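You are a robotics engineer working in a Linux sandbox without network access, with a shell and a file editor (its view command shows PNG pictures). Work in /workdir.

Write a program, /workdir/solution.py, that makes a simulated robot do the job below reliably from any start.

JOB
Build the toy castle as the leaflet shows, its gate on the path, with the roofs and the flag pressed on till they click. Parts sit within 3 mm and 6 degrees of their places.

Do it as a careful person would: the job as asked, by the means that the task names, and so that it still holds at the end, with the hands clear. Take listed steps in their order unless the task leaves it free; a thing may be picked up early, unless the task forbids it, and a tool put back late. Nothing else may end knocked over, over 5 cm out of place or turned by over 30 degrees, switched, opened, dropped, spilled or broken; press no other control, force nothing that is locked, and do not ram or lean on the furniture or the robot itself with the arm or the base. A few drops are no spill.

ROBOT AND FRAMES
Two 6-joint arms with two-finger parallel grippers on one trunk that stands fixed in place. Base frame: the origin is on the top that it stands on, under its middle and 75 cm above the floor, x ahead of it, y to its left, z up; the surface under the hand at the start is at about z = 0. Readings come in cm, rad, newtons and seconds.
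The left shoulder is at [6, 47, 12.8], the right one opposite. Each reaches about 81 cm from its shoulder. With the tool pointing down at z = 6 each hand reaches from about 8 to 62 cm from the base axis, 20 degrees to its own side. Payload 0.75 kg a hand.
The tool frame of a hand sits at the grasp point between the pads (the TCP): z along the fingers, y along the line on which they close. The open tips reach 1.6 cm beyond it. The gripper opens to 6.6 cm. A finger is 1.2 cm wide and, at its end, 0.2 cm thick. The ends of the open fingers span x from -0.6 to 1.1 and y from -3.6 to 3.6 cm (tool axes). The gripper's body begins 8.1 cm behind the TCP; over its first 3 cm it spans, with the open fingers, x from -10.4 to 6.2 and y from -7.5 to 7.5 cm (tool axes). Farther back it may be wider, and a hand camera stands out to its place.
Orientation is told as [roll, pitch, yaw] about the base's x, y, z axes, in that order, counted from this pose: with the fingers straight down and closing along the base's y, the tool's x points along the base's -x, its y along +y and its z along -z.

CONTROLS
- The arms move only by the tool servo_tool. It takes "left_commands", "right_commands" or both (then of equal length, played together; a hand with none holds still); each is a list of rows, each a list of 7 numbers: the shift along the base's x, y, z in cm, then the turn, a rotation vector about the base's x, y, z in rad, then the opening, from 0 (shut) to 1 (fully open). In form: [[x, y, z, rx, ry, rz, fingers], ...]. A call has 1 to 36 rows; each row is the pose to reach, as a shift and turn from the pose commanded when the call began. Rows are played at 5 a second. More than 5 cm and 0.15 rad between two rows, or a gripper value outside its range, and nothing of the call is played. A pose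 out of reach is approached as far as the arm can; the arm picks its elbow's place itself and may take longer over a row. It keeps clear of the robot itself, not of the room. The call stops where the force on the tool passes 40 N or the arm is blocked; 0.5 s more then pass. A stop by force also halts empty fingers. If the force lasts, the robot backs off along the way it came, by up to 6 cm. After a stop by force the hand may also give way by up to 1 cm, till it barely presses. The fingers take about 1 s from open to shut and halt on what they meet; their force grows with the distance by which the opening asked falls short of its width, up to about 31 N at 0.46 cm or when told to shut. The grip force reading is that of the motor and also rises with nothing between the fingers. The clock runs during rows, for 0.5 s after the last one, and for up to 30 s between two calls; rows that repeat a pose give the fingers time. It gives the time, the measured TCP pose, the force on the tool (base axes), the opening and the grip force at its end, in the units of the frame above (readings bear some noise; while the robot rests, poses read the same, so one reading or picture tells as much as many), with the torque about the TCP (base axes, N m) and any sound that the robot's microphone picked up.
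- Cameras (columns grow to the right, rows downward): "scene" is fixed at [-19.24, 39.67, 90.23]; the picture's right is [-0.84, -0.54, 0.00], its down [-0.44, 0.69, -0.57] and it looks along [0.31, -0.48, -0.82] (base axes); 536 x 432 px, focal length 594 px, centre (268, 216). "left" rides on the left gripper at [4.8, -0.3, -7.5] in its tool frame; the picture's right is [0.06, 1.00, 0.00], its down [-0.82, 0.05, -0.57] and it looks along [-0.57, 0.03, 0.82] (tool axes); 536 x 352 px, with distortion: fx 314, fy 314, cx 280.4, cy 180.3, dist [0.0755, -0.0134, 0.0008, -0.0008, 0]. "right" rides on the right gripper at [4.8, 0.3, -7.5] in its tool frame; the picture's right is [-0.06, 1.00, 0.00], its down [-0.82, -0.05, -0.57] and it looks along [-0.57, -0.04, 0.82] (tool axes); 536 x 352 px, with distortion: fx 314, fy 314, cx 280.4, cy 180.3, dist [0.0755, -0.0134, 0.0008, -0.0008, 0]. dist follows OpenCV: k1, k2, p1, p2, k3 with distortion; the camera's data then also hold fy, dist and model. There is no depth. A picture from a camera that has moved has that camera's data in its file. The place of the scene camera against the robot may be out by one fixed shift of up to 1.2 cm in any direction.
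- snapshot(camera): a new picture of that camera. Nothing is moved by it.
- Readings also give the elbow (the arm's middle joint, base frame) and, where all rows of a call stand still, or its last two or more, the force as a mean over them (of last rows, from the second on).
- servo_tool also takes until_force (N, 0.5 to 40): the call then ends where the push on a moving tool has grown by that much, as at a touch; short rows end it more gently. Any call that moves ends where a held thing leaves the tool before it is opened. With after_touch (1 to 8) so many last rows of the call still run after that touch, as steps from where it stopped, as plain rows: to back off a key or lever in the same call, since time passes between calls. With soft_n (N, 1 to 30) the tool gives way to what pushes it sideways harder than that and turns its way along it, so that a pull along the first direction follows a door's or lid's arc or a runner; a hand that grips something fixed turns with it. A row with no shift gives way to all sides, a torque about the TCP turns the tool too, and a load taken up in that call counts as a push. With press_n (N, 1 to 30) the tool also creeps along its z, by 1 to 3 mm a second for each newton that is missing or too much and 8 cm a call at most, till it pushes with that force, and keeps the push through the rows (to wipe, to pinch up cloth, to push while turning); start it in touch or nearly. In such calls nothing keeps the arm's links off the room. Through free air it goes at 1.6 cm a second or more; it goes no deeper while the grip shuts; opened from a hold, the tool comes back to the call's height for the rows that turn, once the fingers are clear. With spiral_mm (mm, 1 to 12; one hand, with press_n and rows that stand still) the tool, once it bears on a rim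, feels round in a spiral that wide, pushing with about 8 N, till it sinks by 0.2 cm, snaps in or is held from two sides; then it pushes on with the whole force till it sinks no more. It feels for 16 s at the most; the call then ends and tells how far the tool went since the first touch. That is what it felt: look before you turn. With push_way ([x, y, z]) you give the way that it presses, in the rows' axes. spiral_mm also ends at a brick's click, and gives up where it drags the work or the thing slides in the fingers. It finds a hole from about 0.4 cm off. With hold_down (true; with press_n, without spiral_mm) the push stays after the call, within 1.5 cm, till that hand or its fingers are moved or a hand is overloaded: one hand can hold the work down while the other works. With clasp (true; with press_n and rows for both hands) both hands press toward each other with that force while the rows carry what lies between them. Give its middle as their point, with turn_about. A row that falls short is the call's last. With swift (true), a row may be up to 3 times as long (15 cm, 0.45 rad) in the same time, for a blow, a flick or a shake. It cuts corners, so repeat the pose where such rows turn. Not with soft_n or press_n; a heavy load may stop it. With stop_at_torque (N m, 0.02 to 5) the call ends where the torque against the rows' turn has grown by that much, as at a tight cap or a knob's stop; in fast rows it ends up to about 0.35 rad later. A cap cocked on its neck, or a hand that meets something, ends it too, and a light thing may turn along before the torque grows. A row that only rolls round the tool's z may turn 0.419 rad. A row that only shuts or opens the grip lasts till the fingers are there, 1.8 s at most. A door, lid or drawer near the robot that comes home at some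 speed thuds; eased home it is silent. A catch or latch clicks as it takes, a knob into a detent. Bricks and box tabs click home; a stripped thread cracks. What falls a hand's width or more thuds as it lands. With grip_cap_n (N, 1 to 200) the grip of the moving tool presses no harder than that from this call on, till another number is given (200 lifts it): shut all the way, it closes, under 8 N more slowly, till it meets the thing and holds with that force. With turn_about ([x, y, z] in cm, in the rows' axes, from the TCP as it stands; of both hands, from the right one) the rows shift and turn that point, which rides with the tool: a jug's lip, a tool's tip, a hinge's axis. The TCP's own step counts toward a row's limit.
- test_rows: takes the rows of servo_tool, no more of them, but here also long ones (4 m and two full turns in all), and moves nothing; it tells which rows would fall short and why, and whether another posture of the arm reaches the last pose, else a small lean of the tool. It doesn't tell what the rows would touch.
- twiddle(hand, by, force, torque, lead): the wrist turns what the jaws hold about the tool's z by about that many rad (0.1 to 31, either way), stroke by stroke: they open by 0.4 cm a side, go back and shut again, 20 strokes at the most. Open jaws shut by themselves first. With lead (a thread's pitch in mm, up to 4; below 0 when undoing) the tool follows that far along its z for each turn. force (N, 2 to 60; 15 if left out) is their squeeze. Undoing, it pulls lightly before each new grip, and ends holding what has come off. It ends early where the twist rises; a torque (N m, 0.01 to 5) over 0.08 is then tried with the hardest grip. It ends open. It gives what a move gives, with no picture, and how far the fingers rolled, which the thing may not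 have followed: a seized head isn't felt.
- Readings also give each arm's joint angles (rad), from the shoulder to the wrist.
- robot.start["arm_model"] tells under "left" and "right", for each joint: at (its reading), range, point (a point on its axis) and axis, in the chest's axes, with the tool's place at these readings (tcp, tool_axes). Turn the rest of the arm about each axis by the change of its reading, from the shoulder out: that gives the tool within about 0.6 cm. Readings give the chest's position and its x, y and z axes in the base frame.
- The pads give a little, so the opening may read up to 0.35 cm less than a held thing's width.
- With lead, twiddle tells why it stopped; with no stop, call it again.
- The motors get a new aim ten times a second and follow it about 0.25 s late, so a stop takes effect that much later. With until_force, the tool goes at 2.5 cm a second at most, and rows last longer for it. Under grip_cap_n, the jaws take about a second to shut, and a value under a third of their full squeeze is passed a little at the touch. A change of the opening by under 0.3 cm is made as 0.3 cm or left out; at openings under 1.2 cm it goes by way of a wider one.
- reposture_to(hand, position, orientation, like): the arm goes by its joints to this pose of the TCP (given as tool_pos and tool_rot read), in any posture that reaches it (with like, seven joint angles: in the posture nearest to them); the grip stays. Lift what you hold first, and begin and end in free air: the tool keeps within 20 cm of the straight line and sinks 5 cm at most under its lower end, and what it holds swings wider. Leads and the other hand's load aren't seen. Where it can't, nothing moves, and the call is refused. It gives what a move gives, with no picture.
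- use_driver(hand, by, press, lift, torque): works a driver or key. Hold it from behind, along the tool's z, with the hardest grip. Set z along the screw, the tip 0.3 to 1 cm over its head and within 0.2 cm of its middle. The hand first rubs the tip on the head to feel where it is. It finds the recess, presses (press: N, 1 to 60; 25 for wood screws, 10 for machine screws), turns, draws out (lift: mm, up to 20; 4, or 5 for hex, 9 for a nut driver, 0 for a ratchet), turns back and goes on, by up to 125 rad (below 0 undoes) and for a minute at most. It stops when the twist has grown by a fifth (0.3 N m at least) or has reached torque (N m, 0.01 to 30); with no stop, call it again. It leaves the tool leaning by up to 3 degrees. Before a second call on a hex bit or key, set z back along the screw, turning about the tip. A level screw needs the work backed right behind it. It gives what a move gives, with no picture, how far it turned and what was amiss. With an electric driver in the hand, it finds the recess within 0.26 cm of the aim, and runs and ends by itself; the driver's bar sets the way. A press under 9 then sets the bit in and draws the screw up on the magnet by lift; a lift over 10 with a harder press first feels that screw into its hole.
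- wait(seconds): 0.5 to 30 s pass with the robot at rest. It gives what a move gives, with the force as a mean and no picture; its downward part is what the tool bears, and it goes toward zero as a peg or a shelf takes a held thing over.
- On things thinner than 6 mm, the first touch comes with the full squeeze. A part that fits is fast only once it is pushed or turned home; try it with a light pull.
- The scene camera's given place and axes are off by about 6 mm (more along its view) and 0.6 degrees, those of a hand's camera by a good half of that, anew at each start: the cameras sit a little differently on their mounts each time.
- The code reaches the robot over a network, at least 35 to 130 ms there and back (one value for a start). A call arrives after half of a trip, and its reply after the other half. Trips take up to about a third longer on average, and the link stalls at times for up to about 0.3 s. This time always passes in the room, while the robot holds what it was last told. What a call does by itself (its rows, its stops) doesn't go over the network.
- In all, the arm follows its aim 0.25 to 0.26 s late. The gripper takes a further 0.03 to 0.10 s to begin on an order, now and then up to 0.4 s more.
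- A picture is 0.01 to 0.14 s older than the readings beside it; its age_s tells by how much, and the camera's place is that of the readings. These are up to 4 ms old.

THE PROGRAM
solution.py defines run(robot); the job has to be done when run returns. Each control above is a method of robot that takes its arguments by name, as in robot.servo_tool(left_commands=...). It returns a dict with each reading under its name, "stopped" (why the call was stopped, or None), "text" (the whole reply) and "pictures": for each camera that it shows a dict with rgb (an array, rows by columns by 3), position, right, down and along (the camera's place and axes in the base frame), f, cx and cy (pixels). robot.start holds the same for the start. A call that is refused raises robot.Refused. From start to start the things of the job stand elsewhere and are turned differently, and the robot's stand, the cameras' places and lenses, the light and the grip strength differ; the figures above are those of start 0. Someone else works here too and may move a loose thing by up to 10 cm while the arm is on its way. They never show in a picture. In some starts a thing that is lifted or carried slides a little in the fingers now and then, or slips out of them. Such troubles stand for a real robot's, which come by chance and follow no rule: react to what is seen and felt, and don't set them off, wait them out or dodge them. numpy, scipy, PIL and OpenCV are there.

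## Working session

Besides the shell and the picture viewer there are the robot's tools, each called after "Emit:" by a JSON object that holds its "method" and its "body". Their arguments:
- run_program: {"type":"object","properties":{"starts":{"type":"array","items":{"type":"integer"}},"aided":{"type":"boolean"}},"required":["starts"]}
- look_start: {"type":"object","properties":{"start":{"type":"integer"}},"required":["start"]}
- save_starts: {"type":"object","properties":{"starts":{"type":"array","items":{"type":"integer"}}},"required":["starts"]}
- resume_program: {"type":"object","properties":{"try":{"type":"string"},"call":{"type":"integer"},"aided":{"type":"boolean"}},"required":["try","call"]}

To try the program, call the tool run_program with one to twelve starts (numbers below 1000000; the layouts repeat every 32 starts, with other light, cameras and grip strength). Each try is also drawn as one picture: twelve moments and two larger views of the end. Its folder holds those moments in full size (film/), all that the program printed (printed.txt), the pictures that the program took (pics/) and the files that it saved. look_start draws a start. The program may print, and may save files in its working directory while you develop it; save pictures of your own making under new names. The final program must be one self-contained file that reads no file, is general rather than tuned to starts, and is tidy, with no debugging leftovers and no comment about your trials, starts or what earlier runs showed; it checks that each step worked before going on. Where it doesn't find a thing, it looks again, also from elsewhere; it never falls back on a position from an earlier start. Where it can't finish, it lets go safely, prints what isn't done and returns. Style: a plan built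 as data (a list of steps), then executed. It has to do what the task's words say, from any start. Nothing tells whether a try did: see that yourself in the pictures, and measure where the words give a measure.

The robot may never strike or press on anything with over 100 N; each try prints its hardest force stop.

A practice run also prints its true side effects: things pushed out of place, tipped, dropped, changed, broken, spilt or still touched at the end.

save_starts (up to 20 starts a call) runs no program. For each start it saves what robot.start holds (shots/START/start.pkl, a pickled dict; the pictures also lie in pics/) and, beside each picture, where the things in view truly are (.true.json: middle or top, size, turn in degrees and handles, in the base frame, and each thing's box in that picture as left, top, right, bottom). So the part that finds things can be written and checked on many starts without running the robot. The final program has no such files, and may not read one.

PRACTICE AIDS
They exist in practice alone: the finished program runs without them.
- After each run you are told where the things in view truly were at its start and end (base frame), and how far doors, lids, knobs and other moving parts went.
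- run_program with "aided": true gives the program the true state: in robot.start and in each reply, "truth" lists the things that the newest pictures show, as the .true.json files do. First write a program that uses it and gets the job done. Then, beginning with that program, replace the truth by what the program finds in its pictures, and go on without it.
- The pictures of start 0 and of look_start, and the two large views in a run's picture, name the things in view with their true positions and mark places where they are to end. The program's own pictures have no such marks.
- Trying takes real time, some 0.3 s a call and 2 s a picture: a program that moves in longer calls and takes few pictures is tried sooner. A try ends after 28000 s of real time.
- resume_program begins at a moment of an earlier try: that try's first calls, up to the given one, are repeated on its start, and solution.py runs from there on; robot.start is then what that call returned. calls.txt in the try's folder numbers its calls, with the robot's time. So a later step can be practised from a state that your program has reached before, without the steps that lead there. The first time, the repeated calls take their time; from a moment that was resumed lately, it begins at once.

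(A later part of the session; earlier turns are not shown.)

View /workdir/view/a.png

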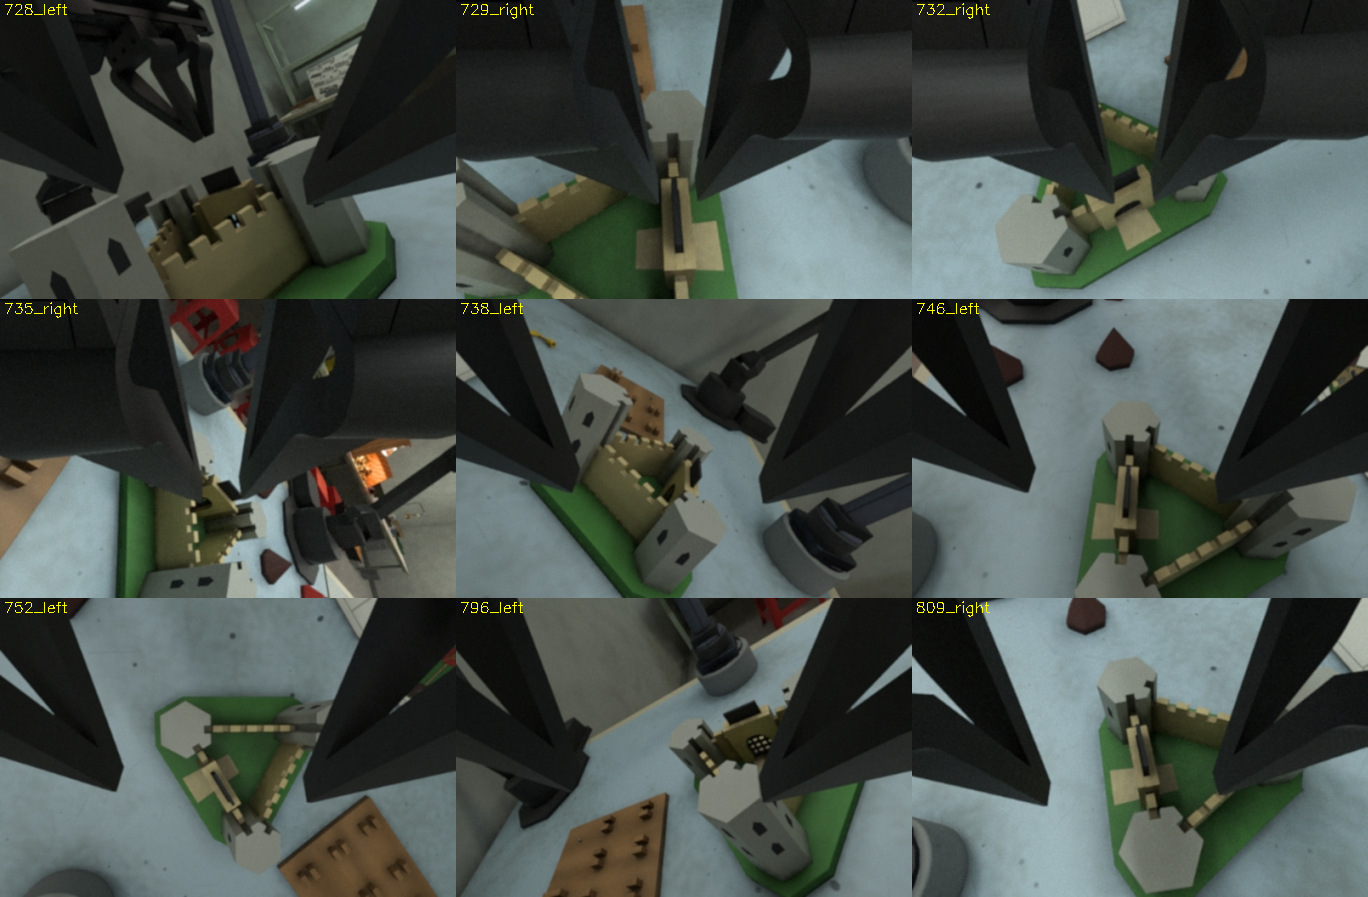

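```bash
cd /workdir && cat src/78_finder.py
```

```text
# ---------------------------------------------------------------- recognising things

WIDE_FIT = (6, 4, 3, 2, 1.4, 1, 0.7)
SURE, FAIR = 0.78, 0.55
LOOSE_PARTS = [[BOARD], [TALL_TOWER, SHORT_TOWER, SHORT_TOWER], [RED_ROOF], [DARK_ROOF, DARK_ROOF],
               [WALL, WALL, GATE], [PORTCULLIS], [FLAG]]


def resting(thing, shift=0.5, lift=0.15, tilt=0.02):
    """How well the pose of a thing is known that rests on something level."""
    middle = apply(thing.pose, thing.shape.solid.middle)
    return trust((shift, shift, lift), (tilt, tilt, 0.15), shifted(thing.pose, -middle))


def merit(views, thing, things):
    """How well a thing's edges and colour agree with the views, from 0 to 1."""
    (cover, _), = seek(views, thing.shape, [thing.pose], np.zeros((1, 3)), [t for t in things if t is not thing], 0.1)
    hits, count = sum(view.agreement(thing, things) for view in views)
    return np.sqrt(cover * hits / (count + 10))


def turn_right(views, thing, things, keep=0.0):
    """Of the turns in which the thing looks alike, gives it the one that agrees best; tells by what lead.

    The turn that it has starts with a lead of keep.
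    """
    local, scores = thing.local, []
    for alike in thing.kind.alike:
        thing.local = local @ alike
        edges = sum(view.agreement(thing, things) for view in views) @ (1.0, -0.7)
        marks = sum(np.clip(view.darkness(thing, things) - 0.25, -0.2, 0.2).sum() for view in views)
        scores.append(edges + 25 * marks + keep * (not scores))
    thing.local = local @ thing.kind.alike[np.argmax(scores)]
    return np.diff(sorted([-np.inf] + scores))[-1]


@dataclass(order=True)
class Find:
    """A thing as it was recognised, with its merit and its lead over the turns that look alike."""
    merit: float = 0.0
    lead: float = np.inf
    thing: Thing = field(default=None, compare=False)


def settle(views, thing, things, spreads, blurs=WIDE_FIT, turning=True):
    """Lays a resting thing on the edges of the views."""
    pairs, hands = [(view, thing) for view in views], {view.hand: view.hand.local for view in views}
    loose, lead = {hand: trust(0.1, 0.003) for hand in hands}, np.inf
    fit(pairs, {thing: resting(thing, *spreads), **loose}, things, blurs)
    if turning and len(thing.kind.alike) > 1:
        lead = turn_right(views, thing, things)
        fit(pairs, {thing: resting(thing, *spreads), **loose}, things, (2, 1))
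    found = Find(merit(views, thing, things), lead, thing)
    for hand, local in hands.items():
        hand.local = local
    return found


def unsink(thing, things):
    """Lifts a thing that seems to have sunk a little into the table or a stand."""
    floors = [(TABLE, np.eye(4))] + [(t.shape.bulk, t.pose) for t in things if t.kind in (BASE, BOARD)]
    poses = np.array([shifted(thing.pose, height * Z) for height in np.arange(0, 0.55, 0.05)])
    thing.put(poses[np.argmax(clearance([(thing.shape.cloud, poses)], floors, 0.1) > -0.03)])


def recognise(views, kind, poses, step, things, free=(0.15, 0.02), turning=True):
    """The thing of this kind that suits the views best, sought up to ten steps away from these poses."""
    best = Find()
    for cover, T in seek(views, kind.shape, poses, lattice(10 * step, step), things, step / 2)[:3] if views else ():
        if cover > 0.3 and best.merit < 0.82:
            blurs = (10, 8) * (step > 0.5) + WIDE_FIT
            best = max(best, settle(views, Thing(kind, T), things, (step + 0.3, *free), blurs, turning))
    return best


def rival(views, thing, things):
    """The best find at a thing's place among the other kinds of its colour."""
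    others = [other for other in things if other is not thing]
    kinds = dict.fromkeys(kind for kinds in LOOSE_PARTS if thing.kind in kinds
                          for kind in kinds if kind is not thing.kind)
    middle = apply(thing.pose, thing.shape.solid.middle)
    finds = [Find()]
    for kind in kinds:
        lowest = [shape.solid.lowest(thing.pose) for shape in (thing.shape, kind.shape)]
        way = (middle - apply(thing.pose, kind.shape.solid.middle)) * (1, 1, 0) + (lowest[0] - lowest[1]) * Z
        finds.append(recognise(views, kind, [shifted(thing.pose, way)], 0.2, others))
    return max(finds)


# ---------------------------------------------------------------- looking over the table

FLOORS = ("table", "brown", "green")


def slab(height):
    return [(Solid([box(-80, 120, -120, 120, -5, height)]), np.eye(4))]


class Finder:
    """Looks over the table and finds the things on it."""

    def __init__(self, room):
        self.room, self.views, self.merits = room, [], {}

    # -- looking

    def look(self, arm, q):
        """Takes a picture at these joint angles, or from as near to them as the arm gets."""
        try:
            if not self.room.other(arm).held:
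                self.room.park(self.room.other(arm))
            self.room.travel(arm, q)
        except Trouble as trouble:
            print("Looking from elsewhere:", trouble)
        self.views.append(self.room.look(arm))
        return self.views[-1]

    def screens(self):
        return [(thing.shape.bulk, thing.pose) for thing in self.room.things if thing.shape.hides]

    def best_views(self, point, count=4):
        """The views that show this point of the table best."""
        scores = [view.coverage(point[None] * (1, 1, 0), self.screens(), 28)[0] for view in self.views]
        return [self.views[k] for k in np.argsort(scores)[::-1][:count] if scores[k] > max(0.004, 0.03 * max(scores))]

    def sweep(self, enough=0.4):
        """Looks where the table has been seen least; tells whether there was such a place."""
        points = self.room.floor(4.0)
        points, screens = points[self.room.usable_floor(points)], self.screens()
        for solid, T in screens:
            points = points[solid.distance(apply(inv(T), points)) > 2]
        wishes = np.ones(len(points))
        for view in self.views:
            wishes *= 1 - 0.8 * view.coverage(points, screens, 55)
        gaze = self.room.widest_gaze(points, wishes ** 2, 36, 50) if (wishes > enough).sum() > 8 else None
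        if gaze:
            self.look(*gaze)
        return bool(gaze)

    def look_at(self, points, near, far, arms=None):
        """Takes a picture with as many of these points in it as can be; tells whether it could."""
        gaze = self.room.widest_gaze(points, np.ones(len(points)), near, far, arms)
        return bool(gaze and self.look(*gaze))

    def look_closer(self, point):
        return self.look_at(point[None], 20, 30) or self.look_at(point[None], 30, 45)

    def look_round(self, points):
        """Pictures of these points of the castle from three sides."""
        room, views = self.room, []
        middle = points.mean(axis=0)
        for bearing in yaw_of(room.base.pose) + np.array([-90, 30, 150]) * DEG:
            eyes = []
            for arm in room.arms:
                poses = room.gazes(arm, middle, 22, 34, 1.1, 400)
                q, good = room.usable(arm, poses, room.obstacles(arm, alone=True), MARGIN + 0.5)
                sides = unit((poses @ arm.eye)[:, :3, 3] - middle) @ (np.cos(bearing), np.sin(bearing), 0.6)
                eyes += [(sides[k] - np.abs(q[k] - arm.q).max() / 20, arm, q[k])
                         for k in np.flatnonzero(good & (np.abs(q[:, 3]) < 1.3))]
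            if eyes:
                views.append(self.look(*max(eyes, key=lambda entry: entry[0])[1:]))
        return views

    # -- finding

    def lead(self, shape, duds=()):
        """The spot of the table at which the views agree best on a patch of a shape's colour that is not explained."""
        points = self.room.floor(0.5) + Z
        known = [(t.shape.solid, t.pose) for t in self.room.things if t.shape.colour == shape.colour]
        known += [(t.shape.bulk, t.pose) for t in self.room.things if t.kind is LEAFLET]
        known += [(PATH, t.pose) for t in self.room.things if t.kind is BASE and shape.colour == "tan"]
        votes, voters = np.zeros((2, *points.shape[:2]))
        for view in self.views:
            unknown = view.valid & ~cv2.dilate(view.covered(known + view.screens), np.ones((11, 11), np.uint8))
            patches = cv2.medianBlur(view.tinted(shape.colour), 5) & unknown
            away = cv2.distanceTransform(1 - patches, cv2.DIST_L2, 3)
            seen = apply(inv(view.camera.pose), points)
            at = view.lens.indices(view.lens.project(seen))[::-1]
            weight = unknown[at] * (seen[..., 2] > 5) / (1 + (seen ** 2).sum(-1) / 1000)
            yes = away[at] * seen[..., 2] < 0.6 * view.lens.f
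            no = ~yes & (view.tinted(*FLOORS)[at] > 0)
            votes, voters = votes + weight * (yes - 1.5 * no), voters + weight * (yes | no)
        votes = np.maximum(votes, 0) / (voters + 0.5) * self.room.usable_floor(points)
        votes = cv2.GaussianBlur(votes, (0, 0), shape.solid.radius * 0.7)
        for dud in duds:
            votes[np.linalg.norm(points - dud, axis=-1) < shape.solid.radius + 1] = 0
        return points.reshape(-1, 3)[votes.argmax()] * (1, 1, 0) if votes.max() > 0.04 else None

    def identify(self, kinds, point):
        """The thing of one of these kinds that lies about this point of the table."""
        views, things, best = self.best_views(point), self.room.things, Find()
        step = 0.3 if kinds[0].shape.solid.radius < 8 else 0.6
        floors = [0.0] + [height for t in things for kind, height in ((BOARD, 0.9), (BASE, 1.33))
                          if t.kind is kind and step < 0.5 and t.distance(point) < 3]
        for way, kind, height in itertools.product(range(3), dict.fromkeys(kinds), floors):
            if way < len(kind.rests) and best.merit < (0.82 if way else 1):
                poses = [shifted(T, point + height * Z) for T in kind.rests[way]]
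                free = (0.6, 0.2) if len(floors) > 1 or kind is FLAG else (0.15, 0.02)
                best = max(best, recognise(views, kind, poses, step, things, free))
        return max(best, rival(views, best.thing, things)) if best.thing else best

    def examine(self, point, guess):
        """Makes a guess about this point of the table, and again after closer looks while it is not sure."""
        found = guess()
        for looks in range(3):
            if found.merit > SURE - 0.07 * looks and found.lead > 20 and len(self.best_views(point)) > 1:
                break
            self.look_closer(point)
            found = guess()
            if found.merit < 0.35:
                break
        NOTE(self, point, found)  #DEV
        if found.merit > FAIR:
            unsink(found.thing, self.room.things)
            self.room.things.append(found.thing)
            self.merits[found.thing] = found.merit
            return found.thing
        return None

    def lacking(self, kinds):
        """Those of these kinds of which fewer things are known than are listed."""
        return [kind for kind in kinds if len(self.room.all_of(kind)) < kinds.count(kind)]

    def find_in_slots(self, kinds):
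        """Finds the parts that stand in the board."""
        room = self.room
        for board, kind in itertools.product(room.all_of(BOARD), SLOTS):
            for T in board.pose @ np.array(SLOTS[kind]):
                if kind in self.lacking(kinds) and not any(gap(thing.pose, T)[0] < 2 for thing in room.all_of(kind)):
                    point = T[:3, 3] * (1, 1, 0)
                    part = self.examine(point, lambda: recognise(
                        self.best_views(point), kind, [T], 0.12, room.things, (0.1, 0.03), False))
                    if part:
                        part.put(part.pose, board)

    def find(self, kinds):
        """Finds a thing for each of these kinds of one colour. Of one too many, the least sure is struck off."""
        room, duds = self.room, []
        self.find_in_slots(kinds)
        for _ in range(16):
            point = self.lead(kinds[0].shape, duds) if self.lacking(kinds) else None
            if point is not None:
                def guess():
                    anew = self.lead(kinds[0].shape, duds)
                    near = anew is not None and np.linalg.norm(anew - point) < 7
                    return self.identify(kinds, anew if near else point)
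                new = self.examine(point, guess)
                if new and len(room.all_of(new.kind)) > kinds.count(new.kind):
                    room.forget(min((t for t in room.all_of(new.kind) if t.parent is None), key=self.merits.get))
                if new not in room.things:
                    duds.append(point)
            elif not (self.lacking(kinds) and self.sweep(0.1)):
                break

    def find_missing(self):
        for kinds in LOOSE_PARTS:
            self.find(kinds)

    def review(self, point):
        """Looks anew about this point, where something has changed, and finds again whatever has moved."""
        room, self.views = self.room, []
        for arm in room.arms:
            if not arm.held:
                room.rise(arm, slab(11))
        room.unseen = slab(11)
        try:
            for spread, near, far in ((12, 36, 48), (8, 28, 40)):
                self.look_at(point * (1, 1, 0) + lattice(spread, spread / 3), near, far)
            for thing in sorted(room.things, key=lambda thing: len(thing.lineage())):
                if thing.parent in [None] + room.all_of(BOARD) and thing in room.things and thing.kind is not LEAFLET:
                    self.confirm(thing)
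            self.find_missing()
        finally:
            room.unseen = []

    def confirm(self, thing):
        """Forgets a part that is not where it was, and follows the base or the board if it has moved."""
        room = self.room
        views = [view for view in self.views if view.agreement(thing, room.things)[1] > 40]
        if views and thing.kind in (BASE, BOARD):
            self.follow_stand(thing, views)
        elif views and seek(views, thing.shape, [thing.pose], lattice(1.2, 0.3), room.but(thing), 0.2)[0][0] < 0.45:
            print("  forget", thing.kind.name, seek(views, thing.shape, [thing.pose], lattice(1.2, 0.3), room.but(thing), 0.2)[0][0])  #DEV
            room.forget(thing)

    def follow_stand(self, stand, views):
        """Finds the base or the board again, with what stands on it."""
        room, before, things = self.room, stand.pose, self.room.things
        group = [thing for thing in things if stand in thing.lineage()]

        def refit(found):
            yaw, period = yaw_of(before), 2 * PI / len(stand.kind.alike)
            starts = [{stand: placed(*T[:2, 3], 0, yaw + wrap(yaw_of(T) - yaw, period))}
                      for T in (one.thing.pose for one in found if one.thing)]
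            fit_from(starts, views, group, lambda: {stand: resting(stand, 0.6, 0.05, 0.002)}, things, WIDE_FIT)
            print("  stand", stand.kind.name, round(edge_share(views, group, things), 2), six(inv(before) @ stand.pose))  #DEV
            return edge_share(views, group, things) > 0.5

        if not refit([recognise(views, stand.kind, [before], 0.2, room.but(stand), turning=False)]):
            self.look_closer(before[:3, 3] * (1, 1, 0))
            room.forget(stand)
            spot, views = self.lead(stand.shape), self.views
            found = [] if spot is None else [self.identify([stand.kind], spot)]
            if refit(found) or stand.kind is BASE:
                room.things = things

    # -- the first survey

    def glance(self, arm):
        """A look over the middle of the table, which also tells the table's colour."""
        points = self.room.floor(2.0)
        points = points[self.room.usable_floor(points) & (points[..., 0] < 38)]
        wishes = 1 / (1 + (np.linalg.norm(points - (25, 0, 0), axis=1) / 12) ** 4)
        gaze = self.room.widest_gaze(points, wishes, 42, 55, [arm])
        if gaze is None:
            raise Trouble("no place to look over the table from")
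        view = self.look(*gaze)
        arm.white = np.median(view.lens.pick(view.smooth, view.pixels(points[view.unhidden(points, [])])), axis=0) + 1
        return view

    def find_base(self):
        room = self.room
        for arm in room.arms * 3:
            view = self.glance(arm)
            self.views = [view]
            point = self.lead(BASE.shape)
            if point is not None and not room.things:
                poses = [shifted(T, point) for T in BASE.rests[0]]
                found = recognise([view], BASE, poses, 0.6, [], (2.0, 0.1))
                NOTE(self, point, found)  #DEV
                room.things = [found.thing] if found.merit > FAIR + 0.1 else []
            if room.things and all(one.white is not None for one in room.arms):
                room.base, self.views = room.things[0], []
                return
        raise Trouble("the base is nowhere to be seen")

    def calibrate_on_base(self, sightings, near, far, count):
        """Takes each arm through postures in which it sees the base, and calibrates it by them."""
        room, base = self.room, self.room.base
        for arm in room.arms:
            wanted = count + sum(s.arm is arm for s in sightings)
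            for q in [q for _ in range(2) for q in room.telling_postures(arm, base.pose[:3, 3], near, far, count)]:
                if sum(s.arm is arm for s in sightings) < wanted:
                    view = self.look(arm, q)
                    poses = [base.pose @ placed(yaw=yaw) for yaw in np.arange(-2, 3) * 0.07]
                    seen = Thing(BASE, seek([view], BASE.shape, poses, lattice(10, 0.6), [], 0.3)[0][1])
                    weight = fit([(view, seen)], {seen: trust(2, 0.1)}, (), (10, 8) + WIDE_FIT)
                    print("   sighting", arm.side, round(merit([view], seen, ()), 2), six(inv(base.pose) @ seen.pose))  #DEV
                    if merit([view], seen, ()) > FAIR + 0.1:
                        sightings.append(Sighting(arm, view.q, inv(view.camera.pose) @ seen.pose, weight))
                        calibrate(room.arms, base, sightings)
            if sum(s.arm is arm for s in sightings) < wanted - 1:
                raise Trouble(f"the {arm.side} camera does not find the base")
        for view in self.views:
            view.renew()

    def find_leaflet(self):
        """Finds the leaflet at the back, then tries it along its line, as its print may pass for its ends."""
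        for _ in range(3):
            for arm in self.room.arms:
                self.look_at(lattice(24, 4) * (0.2, 1, 0) + (46, -4 - 14 * arm.chain.inward, 3), 42, 58, [arm])
            poses = [[placed(55, y, 0, yaw - PI / 2) for yaw in np.arange(-5, 6) * 0.08] for y in (-24, -8, 8, 24)]
            found = max(recognise(self.views, LEAFLET, some, 1.3, []) for some in poses)
            if found.thing:
                tries = [Thing(LEAFLET, found.thing.pose @ pose(by * X)) for by in range(-24, 25, 2)]
                found = max(settle(self.views, thing, [], (1.5, 0.15, 0.02)) for thing in tries)
            if found.merit > FAIR:
                NOTE(self, found.thing.pose[:3, 3], found)  #DEV
                return self.room.things.append(found.thing)
        raise Trouble("the leaflet is nowhere to be seen")

    def find_edges(self):
        """Finds how far the table has been seen to reach."""
        xs, ys = np.arange(20.0, 85), np.arange(-85.0, 85)
        points = np.stack(np.broadcast_arrays(xs[:, None], ys, 0.0), axis=-1).reshape(-1, 3)
        votes = sum(view.unhidden(points, self.screens()) * (
            view.lens.pick(view.tinted("table") & ~view.tinted("grey", "black"), view.pixels(points)) - 0.5)
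            for view in self.views).reshape(len(xs), len(ys))
        rows, columns = np.sign(votes[:, np.abs(ys) < 54]).sum(1) > 8, np.sign(votes[xs < 58]).sum(0) > 4
        self.room.bound(xs[(xs > 59) & ~rows].min(initial=80) - 1.5, ys[(ys < -57) & ~columns].max(initial=-80) + 1.5,
                        ys[(ys > 54) & ~columns].min(initial=80) - 1)

    def survey(self):
        """Calibrates the arms and finds all things, keeping the hands above whatever has not been seen yet."""
        room, sightings = self.room, []
        for arm in room.arms:
            arm.jaws(WIDEST)
            if arm.hand.pose[2, 3] < 27:
                arm.follow([arm.q - (0, 0.3, 0, 0, 0, 0)])
        room.things, room.unseen = [], slab(27)
        self.find_base()
        self.calibrate_on_base(sightings, 40, 50, 3)
        self.find_leaflet()
        room.unseen = slab(11)
        self.calibrate_on_base(sightings, 24, 32, 5)
        turn_right(self.views, room.base, room.things)
        for _ in range(6):
            self.find_edges()
            if not self.sweep():
                break
        self.find_missing()
        room.unseen = []
        return True
```

```bash
cd /workdir && cat src/50_view.py src/45_colour.py dev/lib.py; cat runs/049_start7024/pics/729_right.json | head -40
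```

```text
# ---------------------------------------------------------------- pictures

def camera_pose(picture):
    return squared(frame(picture["position"], picture["right"], picture["down"], picture["along"]))


def trust(shift, turn, T=np.eye(4)):
    """The weight of a pose that is known to these spreads, told in a frame in which it stands at T."""
    weights = 1 / np.r_[np.broadcast_to(shift, 3), np.broadcast_to(turn, 3)] ** 2
    return adjoint(T).T @ np.diag(weights) @ adjoint(T)


class Thing(Node):
    def __init__(self, kind, local, parent=None):
        super().__init__(local, parent)
        self.kind, self.shape = kind, kind.shape

    def distance(self, point):
        """How far a point of the room is from the thing's bulk."""
        return self.shape.bulk.distance(apply(inv(self.pose), [point]))[0]


class Lens:
    """A camera's picture geometry, once the picture is freed of distortion."""

    def __init__(self, picture):
        self.f, self.centre = picture["f"], np.array([picture["cx"], picture["cy"]]) - 0.5
        self.size = np.array(picture["rgb"].shape[1::-1])
        given, plain = (np.array([[self.f, 0, self.centre[0]], [0, fy, self.centre[1]], [0, 0, 1]])
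                        for fy in (picture.get("fy", self.f), self.f))
        self.maps = cv2.initUndistortRectifyMap(given, np.array(picture.get("dist", np.zeros(5))), None, plain,
                                                tuple(self.size), cv2.CV_32FC1)
        self.filled = cv2.remap(np.ones(self.size[::-1], np.uint8), *self.maps, cv2.INTER_NEAREST)

    def project(self, points):
        """Pixels of points that are told in the camera's frame."""
        return points[..., :2] / np.maximum(points[..., 2:], 0.3) * self.f + self.centre

    def indices(self, pixels):
        return tuple(np.clip(pixels[..., k] + 0.5, 0, self.size[k] - 1).astype(np.intp) for k in (0, 1))

    def pick(self, image, pixels):
        u, v = self.indices(pixels)
        return image[v, u]

    def silhouette(self, solids):
        """A mask of these solids, whose poses are told in the camera's frame."""
        mask = np.zeros(self.size[::-1], np.uint8)
        for corners in (apply(T, piece) for solid, T in solids for piece in solid.pieces):
            if corners[:, 2].max() > 0.6:
                corners = clipped(corners, -Z, -0.5) if corners[:, 2].min() < 0.5 else corners
                cv2.fillConvexPoly(mask, cv2.convexHull(np.round(self.project(corners)).astype(np.int32)), 1)
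        return mask

    def past_fingers(self, eye, width):
        """A mask of the pixels that the hand's own fingers leave free."""
        fingers = self.silhouette([(solid, inv(eye) @ T) for solid, T in gripper(width)[:2]])
        return cv2.erode(self.filled & ~fingers, np.ones((9, 9), np.uint8), borderValue=0)


class Sight:
    """What a hand's camera has in view from one pose of the hand."""

    def __init__(self, arm, hand, valid, screens):
        self.arm, self.hand, self.valid, self.screens = arm, hand, valid, screens
        self.lens, self.camera = arm.lens, Node(arm.eye, hand)

    def shows(self, pixels):
        return self.lens.pick(self.valid, pixels) > 0

    def pixels(self, points):
        return self.lens.project(apply(inv(self.camera.pose), points))

    def rays(self, pixels):
        flat = (np.asarray(pixels, float) - self.lens.centre) / self.lens.f
        return unit(np.concatenate([flat, np.ones_like(flat[..., :1])], axis=-1)) @ self.camera.pose[:3, :3].T

    def unhidden(self, points, screens):
        """Tells for points in the room whether the camera sees them past these solids."""
        camera = self.camera.pose
        seen = apply(inv(camera), points)
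        free = (seen[:, 2] > 1) & self.shows(self.lens.project(seen))
        for solid, T in self.screens + screens:
            back = inv(T)
            free[free] = ~solid.hides(apply(back, camera[:3, 3]), apply(back, points[free]), 0.0)
        return free

    def coverage(self, points, screens, reach):
        """For points on the table, how well a part standing there would be seen, from 0 to 1."""
        steps = (2.5 * X, 2.5 * Y, 6 * Z, -1.8 * (X + Y))
        plain = np.mean([self.unhidden(points + step, screens) for step in steps], axis=0)
        return plain ** 3 * np.minimum(reach / np.linalg.norm(points - self.camera.pose[:3, 3], axis=1), 1) ** 4

    def visible(self, shape, T, screens=(), pitch=4.0):
        """Which edge points of a shape at this pose are to be seen, about so many pixels apart."""
        eye = apply(inv(T), self.camera.pose[:3, 3])
        toward = unit(eye - shape.points)
        one, other = (toward * shape.one).sum(1), (toward * shape.other).sum(1)
        keep = (np.maximum(one, other) > 0) & (~shape.rounded | (one * other < 0))
        keep &= np.abs((toward * shape.ways).sum(1)) < 0.98
        apart = shape.spacing * self.lens.f / np.linalg.norm(eye - shape.solid.middle)
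        keep &= np.arange(len(keep)) % max(1, int(pitch / apart + 0.5)) == 0
        keep[keep] = self.unhidden(apply(T, shape.points[keep]), list(screens))
        keep[keep] = ~shape.solid.hides(eye, shape.points[keep])
        return np.flatnonzero(keep)

    def edges(self, shape, T, which):
        """The points in the camera's frame, their pixels, the edges' outward normals in the picture,
        and which of them are outline."""
        T = inv(self.camera.pose) @ T
        points = apply(T, shape.points[which])
        ways, one, other = (vectors[which] @ T[:3, :3].T for vectors in (shape.ways, shape.one, shape.other))
        out = cross(points, ways)
        out *= np.where((out * (one + other)).sum(1, keepdims=True) < 0, -1, 1)
        outline = (points * one).sum(1) * (points * other).sum(1) < 0
        return points, self.lens.project(points), unit(out[:, :2]), outline

    def slopes(self, thing, points, normals, nodes):
        """How far a thing's edges move across themselves in the picture when these nodes move."""
        depth = points[:, 2:]
        slope = np.hstack([normals, -(normals * points[:, :2]).sum(1, keepdims=True) / depth]) * self.lens.f / depth
        rows = np.zeros((len(points), len(nodes), 6))
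        for sign, end in ((1, thing), (-1, self.camera)):
            for node in end.lineage():
                if node in nodes:
                    T = inv(node.pose) @ self.camera.pose
                    push = sign * slope @ T[:3, :3].T
                    rows[:, nodes.index(node)] += np.hstack([push, cross(apply(T, points), push)])
        return rows.reshape(len(points), -1)


class View(Sight):
    """A picture of a hand's camera."""

    def __init__(self, picture, arm, screens):
        super().__init__(arm, arm.hand, arm.lens.past_fingers(arm.eye, arm.width), screens)
        self.q, self.tints = arm.q, {}
        self.rgb = cv2.remap(picture["rgb"], *self.lens.maps, cv2.INTER_CUBIC, borderMode=cv2.BORDER_REPLICATE)

    def renew(self):
        """Takes up the arm's latest calibration."""
        self.hand.local, self.camera.local = self.arm.tool(self.q), self.arm.eye

    @cached_property
    def smooth(self):
        return cv2.GaussianBlur(self.rgb.astype(np.float32), (0, 0), 0.6)

    @cached_property
    def grain(self):
        return max(1.5, float(np.median(np.linalg.norm(self.smooth[::4, 2::4] - self.smooth[::4, :-2:4], axis=2))))

    @cached_property
    def bits(self):
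        return colour_bits(self.rgb, self.arm.white)

    def tinted(self, *colours):
        """A mask of the pixels that may have one of these colours."""
        return (self.bits & sum(1 << k for k, tint in enumerate(TINTS) if tint[0] in colours) > 0).astype(np.uint8)

    def away_from(self, colour):
        """For each pixel, how many pixels off the nearest one of this colour is."""
        if colour not in self.tints:
            away = cv2.distanceTransform(1 - self.tinted(colour), cv2.DIST_L2, 3)
            self.tints[colour] = np.minimum(away, 255).astype(np.uint8)
        return self.tints[colour]

    def nearest_edge(self, pixels, normals, outline, colour, blur):
        """How far along each normal the likeliest edge of a thing of this colour lies, and its weight."""
        reach = int(2.5 * blur + 3)
        steps = np.arange(-reach, reach + 1.0)
        across = pixels[:, None] + steps[:, None] * normals[:, None]
        profile = 0
        for aside in (-1.5, 0, 1.5):
            at = (across + aside * (normals[:, None, ::-1] * (1, -1))).astype(np.float32)
            profile = profile + cv2.remap(self.smooth, at, None, cv2.INTER_LINEAR, borderMode=cv2.BORDER_REPLICATE) / 3
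        slope = np.linalg.norm(profile[:, 2:] - profile[:, :-2], axis=2)
        before, peak, after = slope[:, :-2], slope[:, 1:-1], slope[:, 2:]
        off = steps[2:-2] + np.clip(0.5 * (before - after) / np.minimum(before - 2 * peak + after, -1e-6), -0.5, 0.5)
        peak = peak * (peak >= before) * (peak > after) * (peak > 1.7 * self.grain) * self.shows(across[:, 2:-2])
        away = self.lens.pick(self.away_from(colour), across)
        inner, outer = away[:, :-4], away[:, 4:]
        nearest = np.where(outline[:, None], inner, np.minimum(inner, outer))
        own = np.array([1.0, 0.6, 0.15, 0.03])[np.minimum(nearest, 3)]
        merit = np.minimum(peak, 40) ** 0.5 * own * (1 - 0.5 * (outer == 0) * outline[:, None])
        best = (merit * np.exp(-0.3 * (off / blur) ** 2)).argmax(axis=1)[:, None]
        off, peak, own = (np.take_along_axis(values, best, 1)[:, 0] for values in (off, peak, own))
        return off, np.minimum(peak / 24, 1) * own

    def agreement(self, thing, things):
        """In how many cells of the picture the thing's edges are found, and in how many they should be."""
        which = self.visible(thing.shape, thing.pose, solids_of(things, thing), 1.0)
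        if len(which) == 0:
            return np.zeros(2)
        _, pixels, normals, outline = self.edges(thing.shape, thing.pose, which)
        off, strength = self.nearest_edge(pixels, normals, outline, thing.shape.colour, 0.8)
        cells, crowd = np.unique(np.round(pixels / 3) @ (1, 1000), return_inverse=True, return_counts=True)[1:]
        return np.array([(np.minimum(4 * strength, 1) * (np.abs(off) < 1.3) / crowd[cells]).sum(), len(crowd)])

    def darkness(self, thing, things):
        """For each of a thing's marks that is in plain view, how much darker it is than the face beside it."""
        marks = thing.pose @ thing.shape.marks
        facing = (unit(self.camera.pose[:3, 3] - marks[:, :3, 3]) * marks[:, :3, 0]).sum(1) > 0.35
        points = marks[facing, None, :3, 3] + np.array([[-0.8], [0.8], [-0.2], [0], [0.2]]) * marks[facing, None, :3, 1]
        points = points[self.unhidden(points.reshape(-1, 3), solids_of(things, thing)).reshape(-1, 5).all(axis=1)]
        light = self.lens.pick(self.smooth, self.pixels(points)).sum(axis=-1) + 1
        return 1 - light[:, 2:].min(axis=1) / light[:, :2].mean(axis=1)

    def covered(self, solids):
        """A mask of the pixels in which these solids of the room lie."""
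        back = inv(self.camera.pose)
        return self.lens.silhouette([(solid, back @ T) for solid, T in solids])

    def open_toward(self, point, things):
        """A mask of the pixels in which none of these things can hide what is about this point."""
        eye = self.camera.pose[:3, 3]
        nearer = [thing for thing in things if thing.shape.hides and np.linalg.norm(
            apply(thing.pose, thing.shape.solid.middle) - eye) < np.linalg.norm(point - eye) + 1]
        return self.valid & ~self.covered(self.screens + [(thing.shape.bulk, thing.pose) for thing in nearer])

    def scan(self, shape, T, shifts, free, slack):
        """For a shape shifted from this pose by each of these shifts: how many points of its body have its
        colour and how many are in free pixels; then the same for points just outside that lack it."""
        there, moves = inv(self.camera.pose) @ T, (shifts @ self.camera.pose[:3, :3])[:, None]
        pixel = np.linalg.norm(apply(there, shape.solid.middle)) / self.lens.f
        halo = shape.halo(inv(there)[:3, 3], 1.2 * slack + 2 * pixel)
        body, halo = (self.lens.indices(self.lens.project(apply(there, points) + moves))[::-1]
                      for points in (shape.body, halo))
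        away = self.away_from(shape.colour)
        near = np.clip(1 - away[body] / (1 + 2 * slack / pixel), 0, 1)
        return [np.array([good * free[at], free[at]]).sum(2) for good, at in ((near, body), (away[halo] > 0, halo))]


def lattice(reach, step):
    """Level shifts within a circle."""
    line = np.arange(-int(reach / step), int(reach / step) + 1) * step
    shifts = np.array([(x, y, 0) for x in line for y in line])
    return shifts[np.linalg.norm(shifts, axis=1) <= reach]


def solids_of(things, but=None):
    return [(thing.shape.solid, thing.pose) for thing in things if thing is not but]


def turned_about(T, point, turn):
    """The pose turned by this rotation vector about a point of the room."""
    return shifted(pose(turn=turn) @ shifted(T, -point), point)


def seek(views, shape, poses, shifts, things, slack, each=1):
    """Each of these poses with so many distinct shifts at which the shape covers its colour best, and how well.

    The best comes first.
    """
    point = apply(poses[0], shape.solid.middle)
    masks, found = [view.open_toward(point, things) for view in views], []
    for T in poses:
        counts = np.sum([view.scan(shape, T, shifts, free, slack) for view, free in zip(views, masks)], axis=0)
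        scores = np.prod([good / (seen + 0.05 * seen.max() + 2) for good, seen in counts], axis=0)
        for _ in range(each):
            best = scores.argmax()
            found.append((scores[best], shifted(T, shifts[best])))
            scores[np.linalg.norm(shifts - shifts[best], axis=1) < 0.55] = 0
    return sorted(found, key=lambda entry: -entry[0])


def motion(thing, point, nodes):
    """How a point of the room that rides on the thing moves when these nodes move."""
    rows = np.zeros((3, len(nodes), 6))
    for node in thing.lineage():
        if node in nodes:
            rows[:, nodes.index(node)] = adjoint(shifted(node.pose, -point))[:3]
    return rows.reshape(3, -1)


def fit(pairs, loose, things=(), blurs=(3, 2, 1.4, 1, 0.7)):
    """Moves the loose nodes, each held by its weight, until each pair's thing lies on the edges of its view.

    Gives the weight with which the nodes are then known.
    """
    nodes = list(loose)
    began = [inv(node.local) for node in nodes]
    prior = block_diag(*loose.values())
    for stage, blur in enumerate(blurs):
        if stage % 2 == 0:
            seen = [view.visible(thing.shape, thing.pose, solids_of(things, thing)) for view, thing in pairs]
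        for _ in range(2):
            weight = prior.copy()
            pull = -prior @ np.concatenate([twist(T @ node.local) for T, node in zip(began, nodes)])
            for (view, thing), which in zip(pairs, seen):
                if len(which) < 4:
                    continue
                points, pixels, normals, outline = view.edges(thing.shape, thing.pose, which)
                off, strength = view.nearest_edge(pixels, normals, outline, thing.shape.colour, blur)
                rows = view.slopes(thing, points, normals, nodes)
                share = strength / (1 + (off / blur) ** 2) ** 2 / (2 * blur ** 2)
                weight += rows.T @ (rows * share[:, None])
                pull += rows.T @ (share * off)
            for node, step in zip(nodes, np.linalg.solve(weight, pull).reshape(-1, 6)):
                node.local = node.local @ untwist(step)
    return weight


def edge_share(views, some, things):
    """The share of some things' edges that the views show where they are thought to be."""
    hits, count = sum(view.agreement(thing, things) for view in views for thing in some)
    return hits / (count + 10)


def fit_from(starts, views, some, weigh, things, blurs):
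    """Fits some things as they stand and from other starts, and keeps the outcome that the views bear out best.

    Each start gives poses for some of the loose nodes; weigh gives the loose nodes with their weights.
    """
    pairs, began, outcomes = list(itertools.product(views, some)), {node: node.local for node in weigh()}, []
    for start in [{}, *starts]:
        for node, local in began.items():
            node.local = local
        for node, T in start.items():
            node.put(T, node.parent)
        fit(pairs, weigh(), things, blurs)
        score = sum(view.agreement(thing, things) for view, thing in pairs) @ (1.0, -0.6)
        outcomes.append((score + 8 * (not start), [node.local for node in began]))
    for node, local in zip(began, max(outcomes, key=lambda outcome: outcome[0])[1]):
        node.local = local


# ---------------------------------------------------------------- colours
# A tint is told against the table's, as log(red / green) and log(blue / green). It runs from one
# such pair to another with some spread, and between two logs of brightness. Shade deepens a tint.

TINTS = [
    ("table", (0.0, 0.01), (0.01, -0.015), 0.017, (-0.9, 0.5)),
    ("grey", (0.02, -0.085), (0.10, -0.10), 0.022, (-1.3, 0.3)),
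    ("grey", (0.08, -0.16), (0.03, -0.28), 0.03, (-2.1, -0.8)),
    ("green", (-0.27, -0.48), (-0.46, -0.8), 0.07, (-1.8, 0.1)),
    ("tan", (0.14, -0.28), (0.29, -0.58), 0.035, (-1.5, 0.4)),
    ("tan", (0.16, -0.55), (0.24, -0.78), 0.04, (-2.0, -0.9)),
    ("brown", (0.31, -0.26), (0.38, -0.42), 0.03, (-1.5, 0.0)),
    ("dark", (0.44, -0.11), (0.57, -0.15), 0.05, (-2.0, -0.7)),
    ("red", (0.75, -0.09), (1.35, -0.22), 0.09, (-1.7, 0.1)),
    ("yellow", (0.27, -0.8), (0.45, -1.7), 0.09, (-1.2, 0.3)),
    ("black", (0.02, -0.02), (0.14, -0.1), 0.05, (-5.0, -1.5)),
]


def colour_bits(rgb, white):
    """For each pixel, one bit for each of the tints that it may be."""
    soft = cv2.GaussianBlur(rgb.astype(np.float32), (0, 0), 0.9) + 1
    red, green, blue = cv2.split(np.log(soft / np.float32(white)))
    a, b, light, noise = red - green, blue - green, (red + green + blue) / 3, (1.2 / soft[..., 1]) ** 2
    costs = []
    for _, (a0, b0), (a1, b1), spread, (dim, bright) in TINTS:
        along = np.clip(((a - a0) * (a1 - a0) + (b - b0) * (b1 - b0)) / ((a1 - a0) ** 2 + (b1 - b0) ** 2), 0, 1)
        off = ((a - a0 - along * (a1 - a0)) ** 2 + (b - b0 - along * (b1 - b0)) ** 2) / (spread ** 2 + noise)
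        costs.append(off + ((light - np.clip(light, dim, bright)) / 0.15) ** 2)
    limit = np.minimum(np.min(costs, axis=0) + 2, 14)
    return sum((cost < limit).astype(np.uint16) << k for k, cost in enumerate(costs))
# dev loader: all of src + helpers
import glob,pickle,sys,time,json,os,copy
for f in sorted(glob.glob('/workdir/src/*.py')): exec(compile(open(f).read(),f,'exec'))
exec(compile(open('/workdir/dev/util.py').read(),'util.py','exec'))
exec(open('/workdir/dev/plot.py').read())
{"position": [22.44, 8.14, 21.31], "right": [0.986, -0.1651, -0.024], "down": [-0.1268, -0.8353, 0.535], "along": [-0.1083, -0.5244, -0.8445], "f": 314.0, "cx": 280.4, "cy": 180.3, "fy": 314.0, "dist": [0.0755, -0.0134, 0.0008, -0.0008, 0], "model": "radial", "age_s": 0.023}
```

```bash
cd /workdir && grep -n "def portcullis_shape" -A22 src/20_shapes.py; grep -n "def gate_shape" -A22 src/20_shapes.py; sed -n '/^class Shape/,/^def /p' src/10_geometry.py src/20_shapes.py; sed -n '/^class Node/,$p' src/10_geometry.py | head -50; cat dev/t74.py | head -40
```

```text
118:def portcullis_shape():
119-    """Of its grille, one row of holes tells which end is which."""
120-    hole = np.array([(-0.24, 0, -0.26), (0.24, 0, -0.26), (0.24, 0, 0.26), (-0.24, 0, 0.26)])
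121-    holes = [(hole + (x, s * 0.15, 1.8), s * Y) for x in (-1.05, -0.35, 0.35, 1.05) for s in (-1, 1)]
122-    return Shape("black", [box(-1.7, 1.7, -0.15, 0.15, 0, 7.4)], holes, spacing=0.15)
123-
124-
125-def roof_shape(colour, top, crown, pin=0.0):
126-    """A pointed roof on a short skirt; a pin of this radius may stand on it."""
127-    pieces = [np.vstack([hexagon(2.6, 0), hexagon(2.6, 0.9), hexagon(crown, top)])]
128-    if pin:
129-        pieces.append(np.vstack([ring(pin, top, 16), ring(pin, 4.9, 16)]))
130-    return Shape(colour, pieces)
131-
132-
133-def flag_shape():
134-    """A cup, a pole and a pennant, which points along x."""
135-    pieces = [np.vstack([ring(0.65, 0, 16), ring(0.65, 1.05, 16), ring(0.24, 1.46, 16)]),
136-              np.vstack([ring(0.24, 1.46, 16), ring(0.24, 5.2, 16), ring(0.08, 5.4, 16)]),
137-              plate([(0, 3.13), (2.98, 4.07), (0, 5.02)], -0.12, 0.12)]
138-    return Shape("yellow", pieces, spacing=0.15, bulk=pieces)
139-
140-
104:def gate_shape():
105-    """Two short walls and, between them, two arches with the slot for the portcullis."""
106-    wide, deep, high, slot, slit, arch = 2.5, 0.8, 5.8, 1.75, 0.21, 1.3
107-    bow = ring(arch, 0, 12)[:7, :2] + (0, 2.62)
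108-    pieces, bulk = [], [box(-arch, arch, -deep, deep, 3.8, high)]
109-    for s in (-1, 1):
110-        pieces += [box(s * wide, s * 4.8, -0.3, 0.3, 0, 4.5), merlon(s * 3.4),
111-                   box(s * slot, s * wide, -deep, deep, 0, high),
112-                   box(s * arch, s * wide, -deep, -slit, 0, high), box(s * arch, s * wide, slit, deep, 0, high)]
113-        pieces += [plate([a, b, (a[0], high), (b[0], high)], s * slit, s * deep) for a, b in zip(bow, bow[1:])]
114-        bulk += [box(s * wide, s * 4.8, -0.3, 0.3, 0, 5.3), box(s * arch, s * wide, -deep, deep, 0, high)]
115-    return Shape("tan", pieces, bulk=bulk)
116-
117-
118-def portcullis_shape():
119-    """Of its grille, one row of holes tells which end is which."""
120-    hole = np.array([(-0.24, 0, -0.26), (0.24, 0, -0.26), (0.24, 0, 0.26), (-0.24, 0, 0.26)])
121-    holes = [(hole + (x, s * 0.15, 1.8), s * Y) for x in (-1.05, -0.35, 0.35, 1.05) for s in (-1, 1)]
122-    return Shape("black", [box(-1.7, 1.7, -0.15, 0.15, 0, 7.4)], holes, spacing=0.15)
123-
124-
125-def roof_shape(colour, top, crown, pin=0.0):
126-    """A pointed roof on a short skirt; a pin of this radius may stand on it."""
class Shape:
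    """What a kind of thing looks like: its solid and points along the edges that a camera sees.

    Its marks are dark spots on its faces, given as poses with x outward and y across the mark.
    """

    def __init__(self, colour, pieces, painted=(), spacing=0.25, bulk=None, hides=True, marks=()):
        self.colour, self.spacing, self.hides, self.marks = colour, spacing, hides, np.reshape(marks, (-1, 4, 4))
        self.solid = Solid(pieces)
        self.bulk = Solid(bulk or [self.solid.corners[ConvexHull(self.solid.corners).vertices]])
        rows = self.solid.creases(spacing)
        twins = [j for i, j in cKDTree(rows[:, :3]).query_pairs(0.75 * spacing)
                 if abs(rows[i, 3:6] @ rows[j, 3:6]) > 0.999
                 and np.linalg.norm(cross(rows[i, :3] - rows[j, :3], rows[i, 3:6])) < 0.01]
        rows = np.delete(rows, twins, axis=0)
        self.painted = np.zeros(len(rows), bool)
        for outline, normal in painted:
            for a, b in zip(outline, np.roll(outline, 1, axis=0)):
                points = along_line(a, b, spacing)
                rows = np.vstack([rows] + [np.r_[p, unit(b - a), normal, normal] for p in points])
        self.painted = np.arange(len(rows)) >= len(self.painted)
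        self.points, self.ways, self.one, self.other = np.split(rows, 4, axis=1)
        self.rounded = ((self.one * self.other).sum(1) > 0.9) & ~self.painted

    @cached_property
    def cloud(self):
        return Cloud(self.bulk.skin(0.8))

    @cached_property
    def body(self):
        """Points spread through the solid."""
        random, pieces = np.random.default_rng(0), self.solid.pieces
        areas = np.array([ConvexHull(piece).area for piece in pieces])
        return np.array([random.dirichlet(np.full(len(pieces[k]), 2 / len(pieces[k]))) @ pieces[k]
                         for k in random.choice(len(pieces), 60, p=areas / areas.sum())])

    def halo(self, eye, by):
        """Points that lie by so much outside the outline as it is seen from the eye."""
        rays = self.points - eye
        which = np.flatnonzero((rays * self.one).sum(1) * (rays * self.other).sum(1) < 0)
        which = which[::1 + len(which) // 150]
        out = unit(cross(rays[which], self.ways[which]))
        out *= np.sign((out * (self.one + self.other)[which]).sum(1, keepdims=True))
        points = self.points[which] + by * out
        points = points[~self.solid.hides(eye, 3 * points - 2 * eye, min(by / 2, 0.25))]
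        return points[::1 + len(points) // 70]


def tower_shape(height, sills):
class Node:
    """A frame that rides on another one, or stands in the room."""

    def __init__(self, local, parent=None):
        self.local, self.parent = local, parent

    @property
    def pose(self):
        return self.local if self.parent is None else self.parent.pose @ self.local

    def put(self, T, parent=None):
        self.local, self.parent = T if parent is None else inv(parent.pose) @ T, parent

    def lineage(self):
        return [self] + ([] if self.parent is None else self.parent.lineage())


# ---------------------------------------------------------------- solids

def box(x0, x1, y0, y1, z0, z1):
    return np.array(list(itertools.product((x0, x1), (y0, y1), (z0, z1))), float)


def prism(outline, z0, z1):
    return np.array([(x, y, z) for x, y in outline for z in (z0, z1)], float)


def plate(outline, y0, y1):
    return np.array([(x, y, z) for x, z in outline for y in (y0, y1)], float)


def ring(radius, z, sides, start=0.0):
    angles = start + np.arange(sides) * 2 * PI / sides
    return np.column_stack([radius * np.cos(angles), radius * np.sin(angles), np.full(sides, z)])


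def hexagon(half_width, z, start=0.0):
    return ring(half_width / np.cos(PI / 6), z, 6, start)


def planes_of(corners):
    """The faces of the convex hull, as rows (a, b, c, d) with ax + by + cz + d < 0 inside."""
    faces = []
    for face in ConvexHull(corners).equations:
        if not any(np.abs(face - other).max() < 1e-5 for other in faces):
            faces.append(face)
    return np.array(faces)


def clipped(corners, normal, limit):
exec(open('/workdir/dev/t35.py').read().split("if __name__")[0])
G=FLAG.grips; print(len(G.costs),(G.costs>3.9).sum())
for st in range(32):
    try: room,th,step,S=upto(st,10)
    except IndexError: continue
    ch=Choice(room,th,step,S); a=ch.pick()[0]
    keep=G.costs; G.costs=np.where(keep>3.9,keep-4,keep); b=Choice(room,th,step,S).pick()[0]; G.costs=keep
    print(st,round(a,1),round(b,1),end='; ',flush=True)
```

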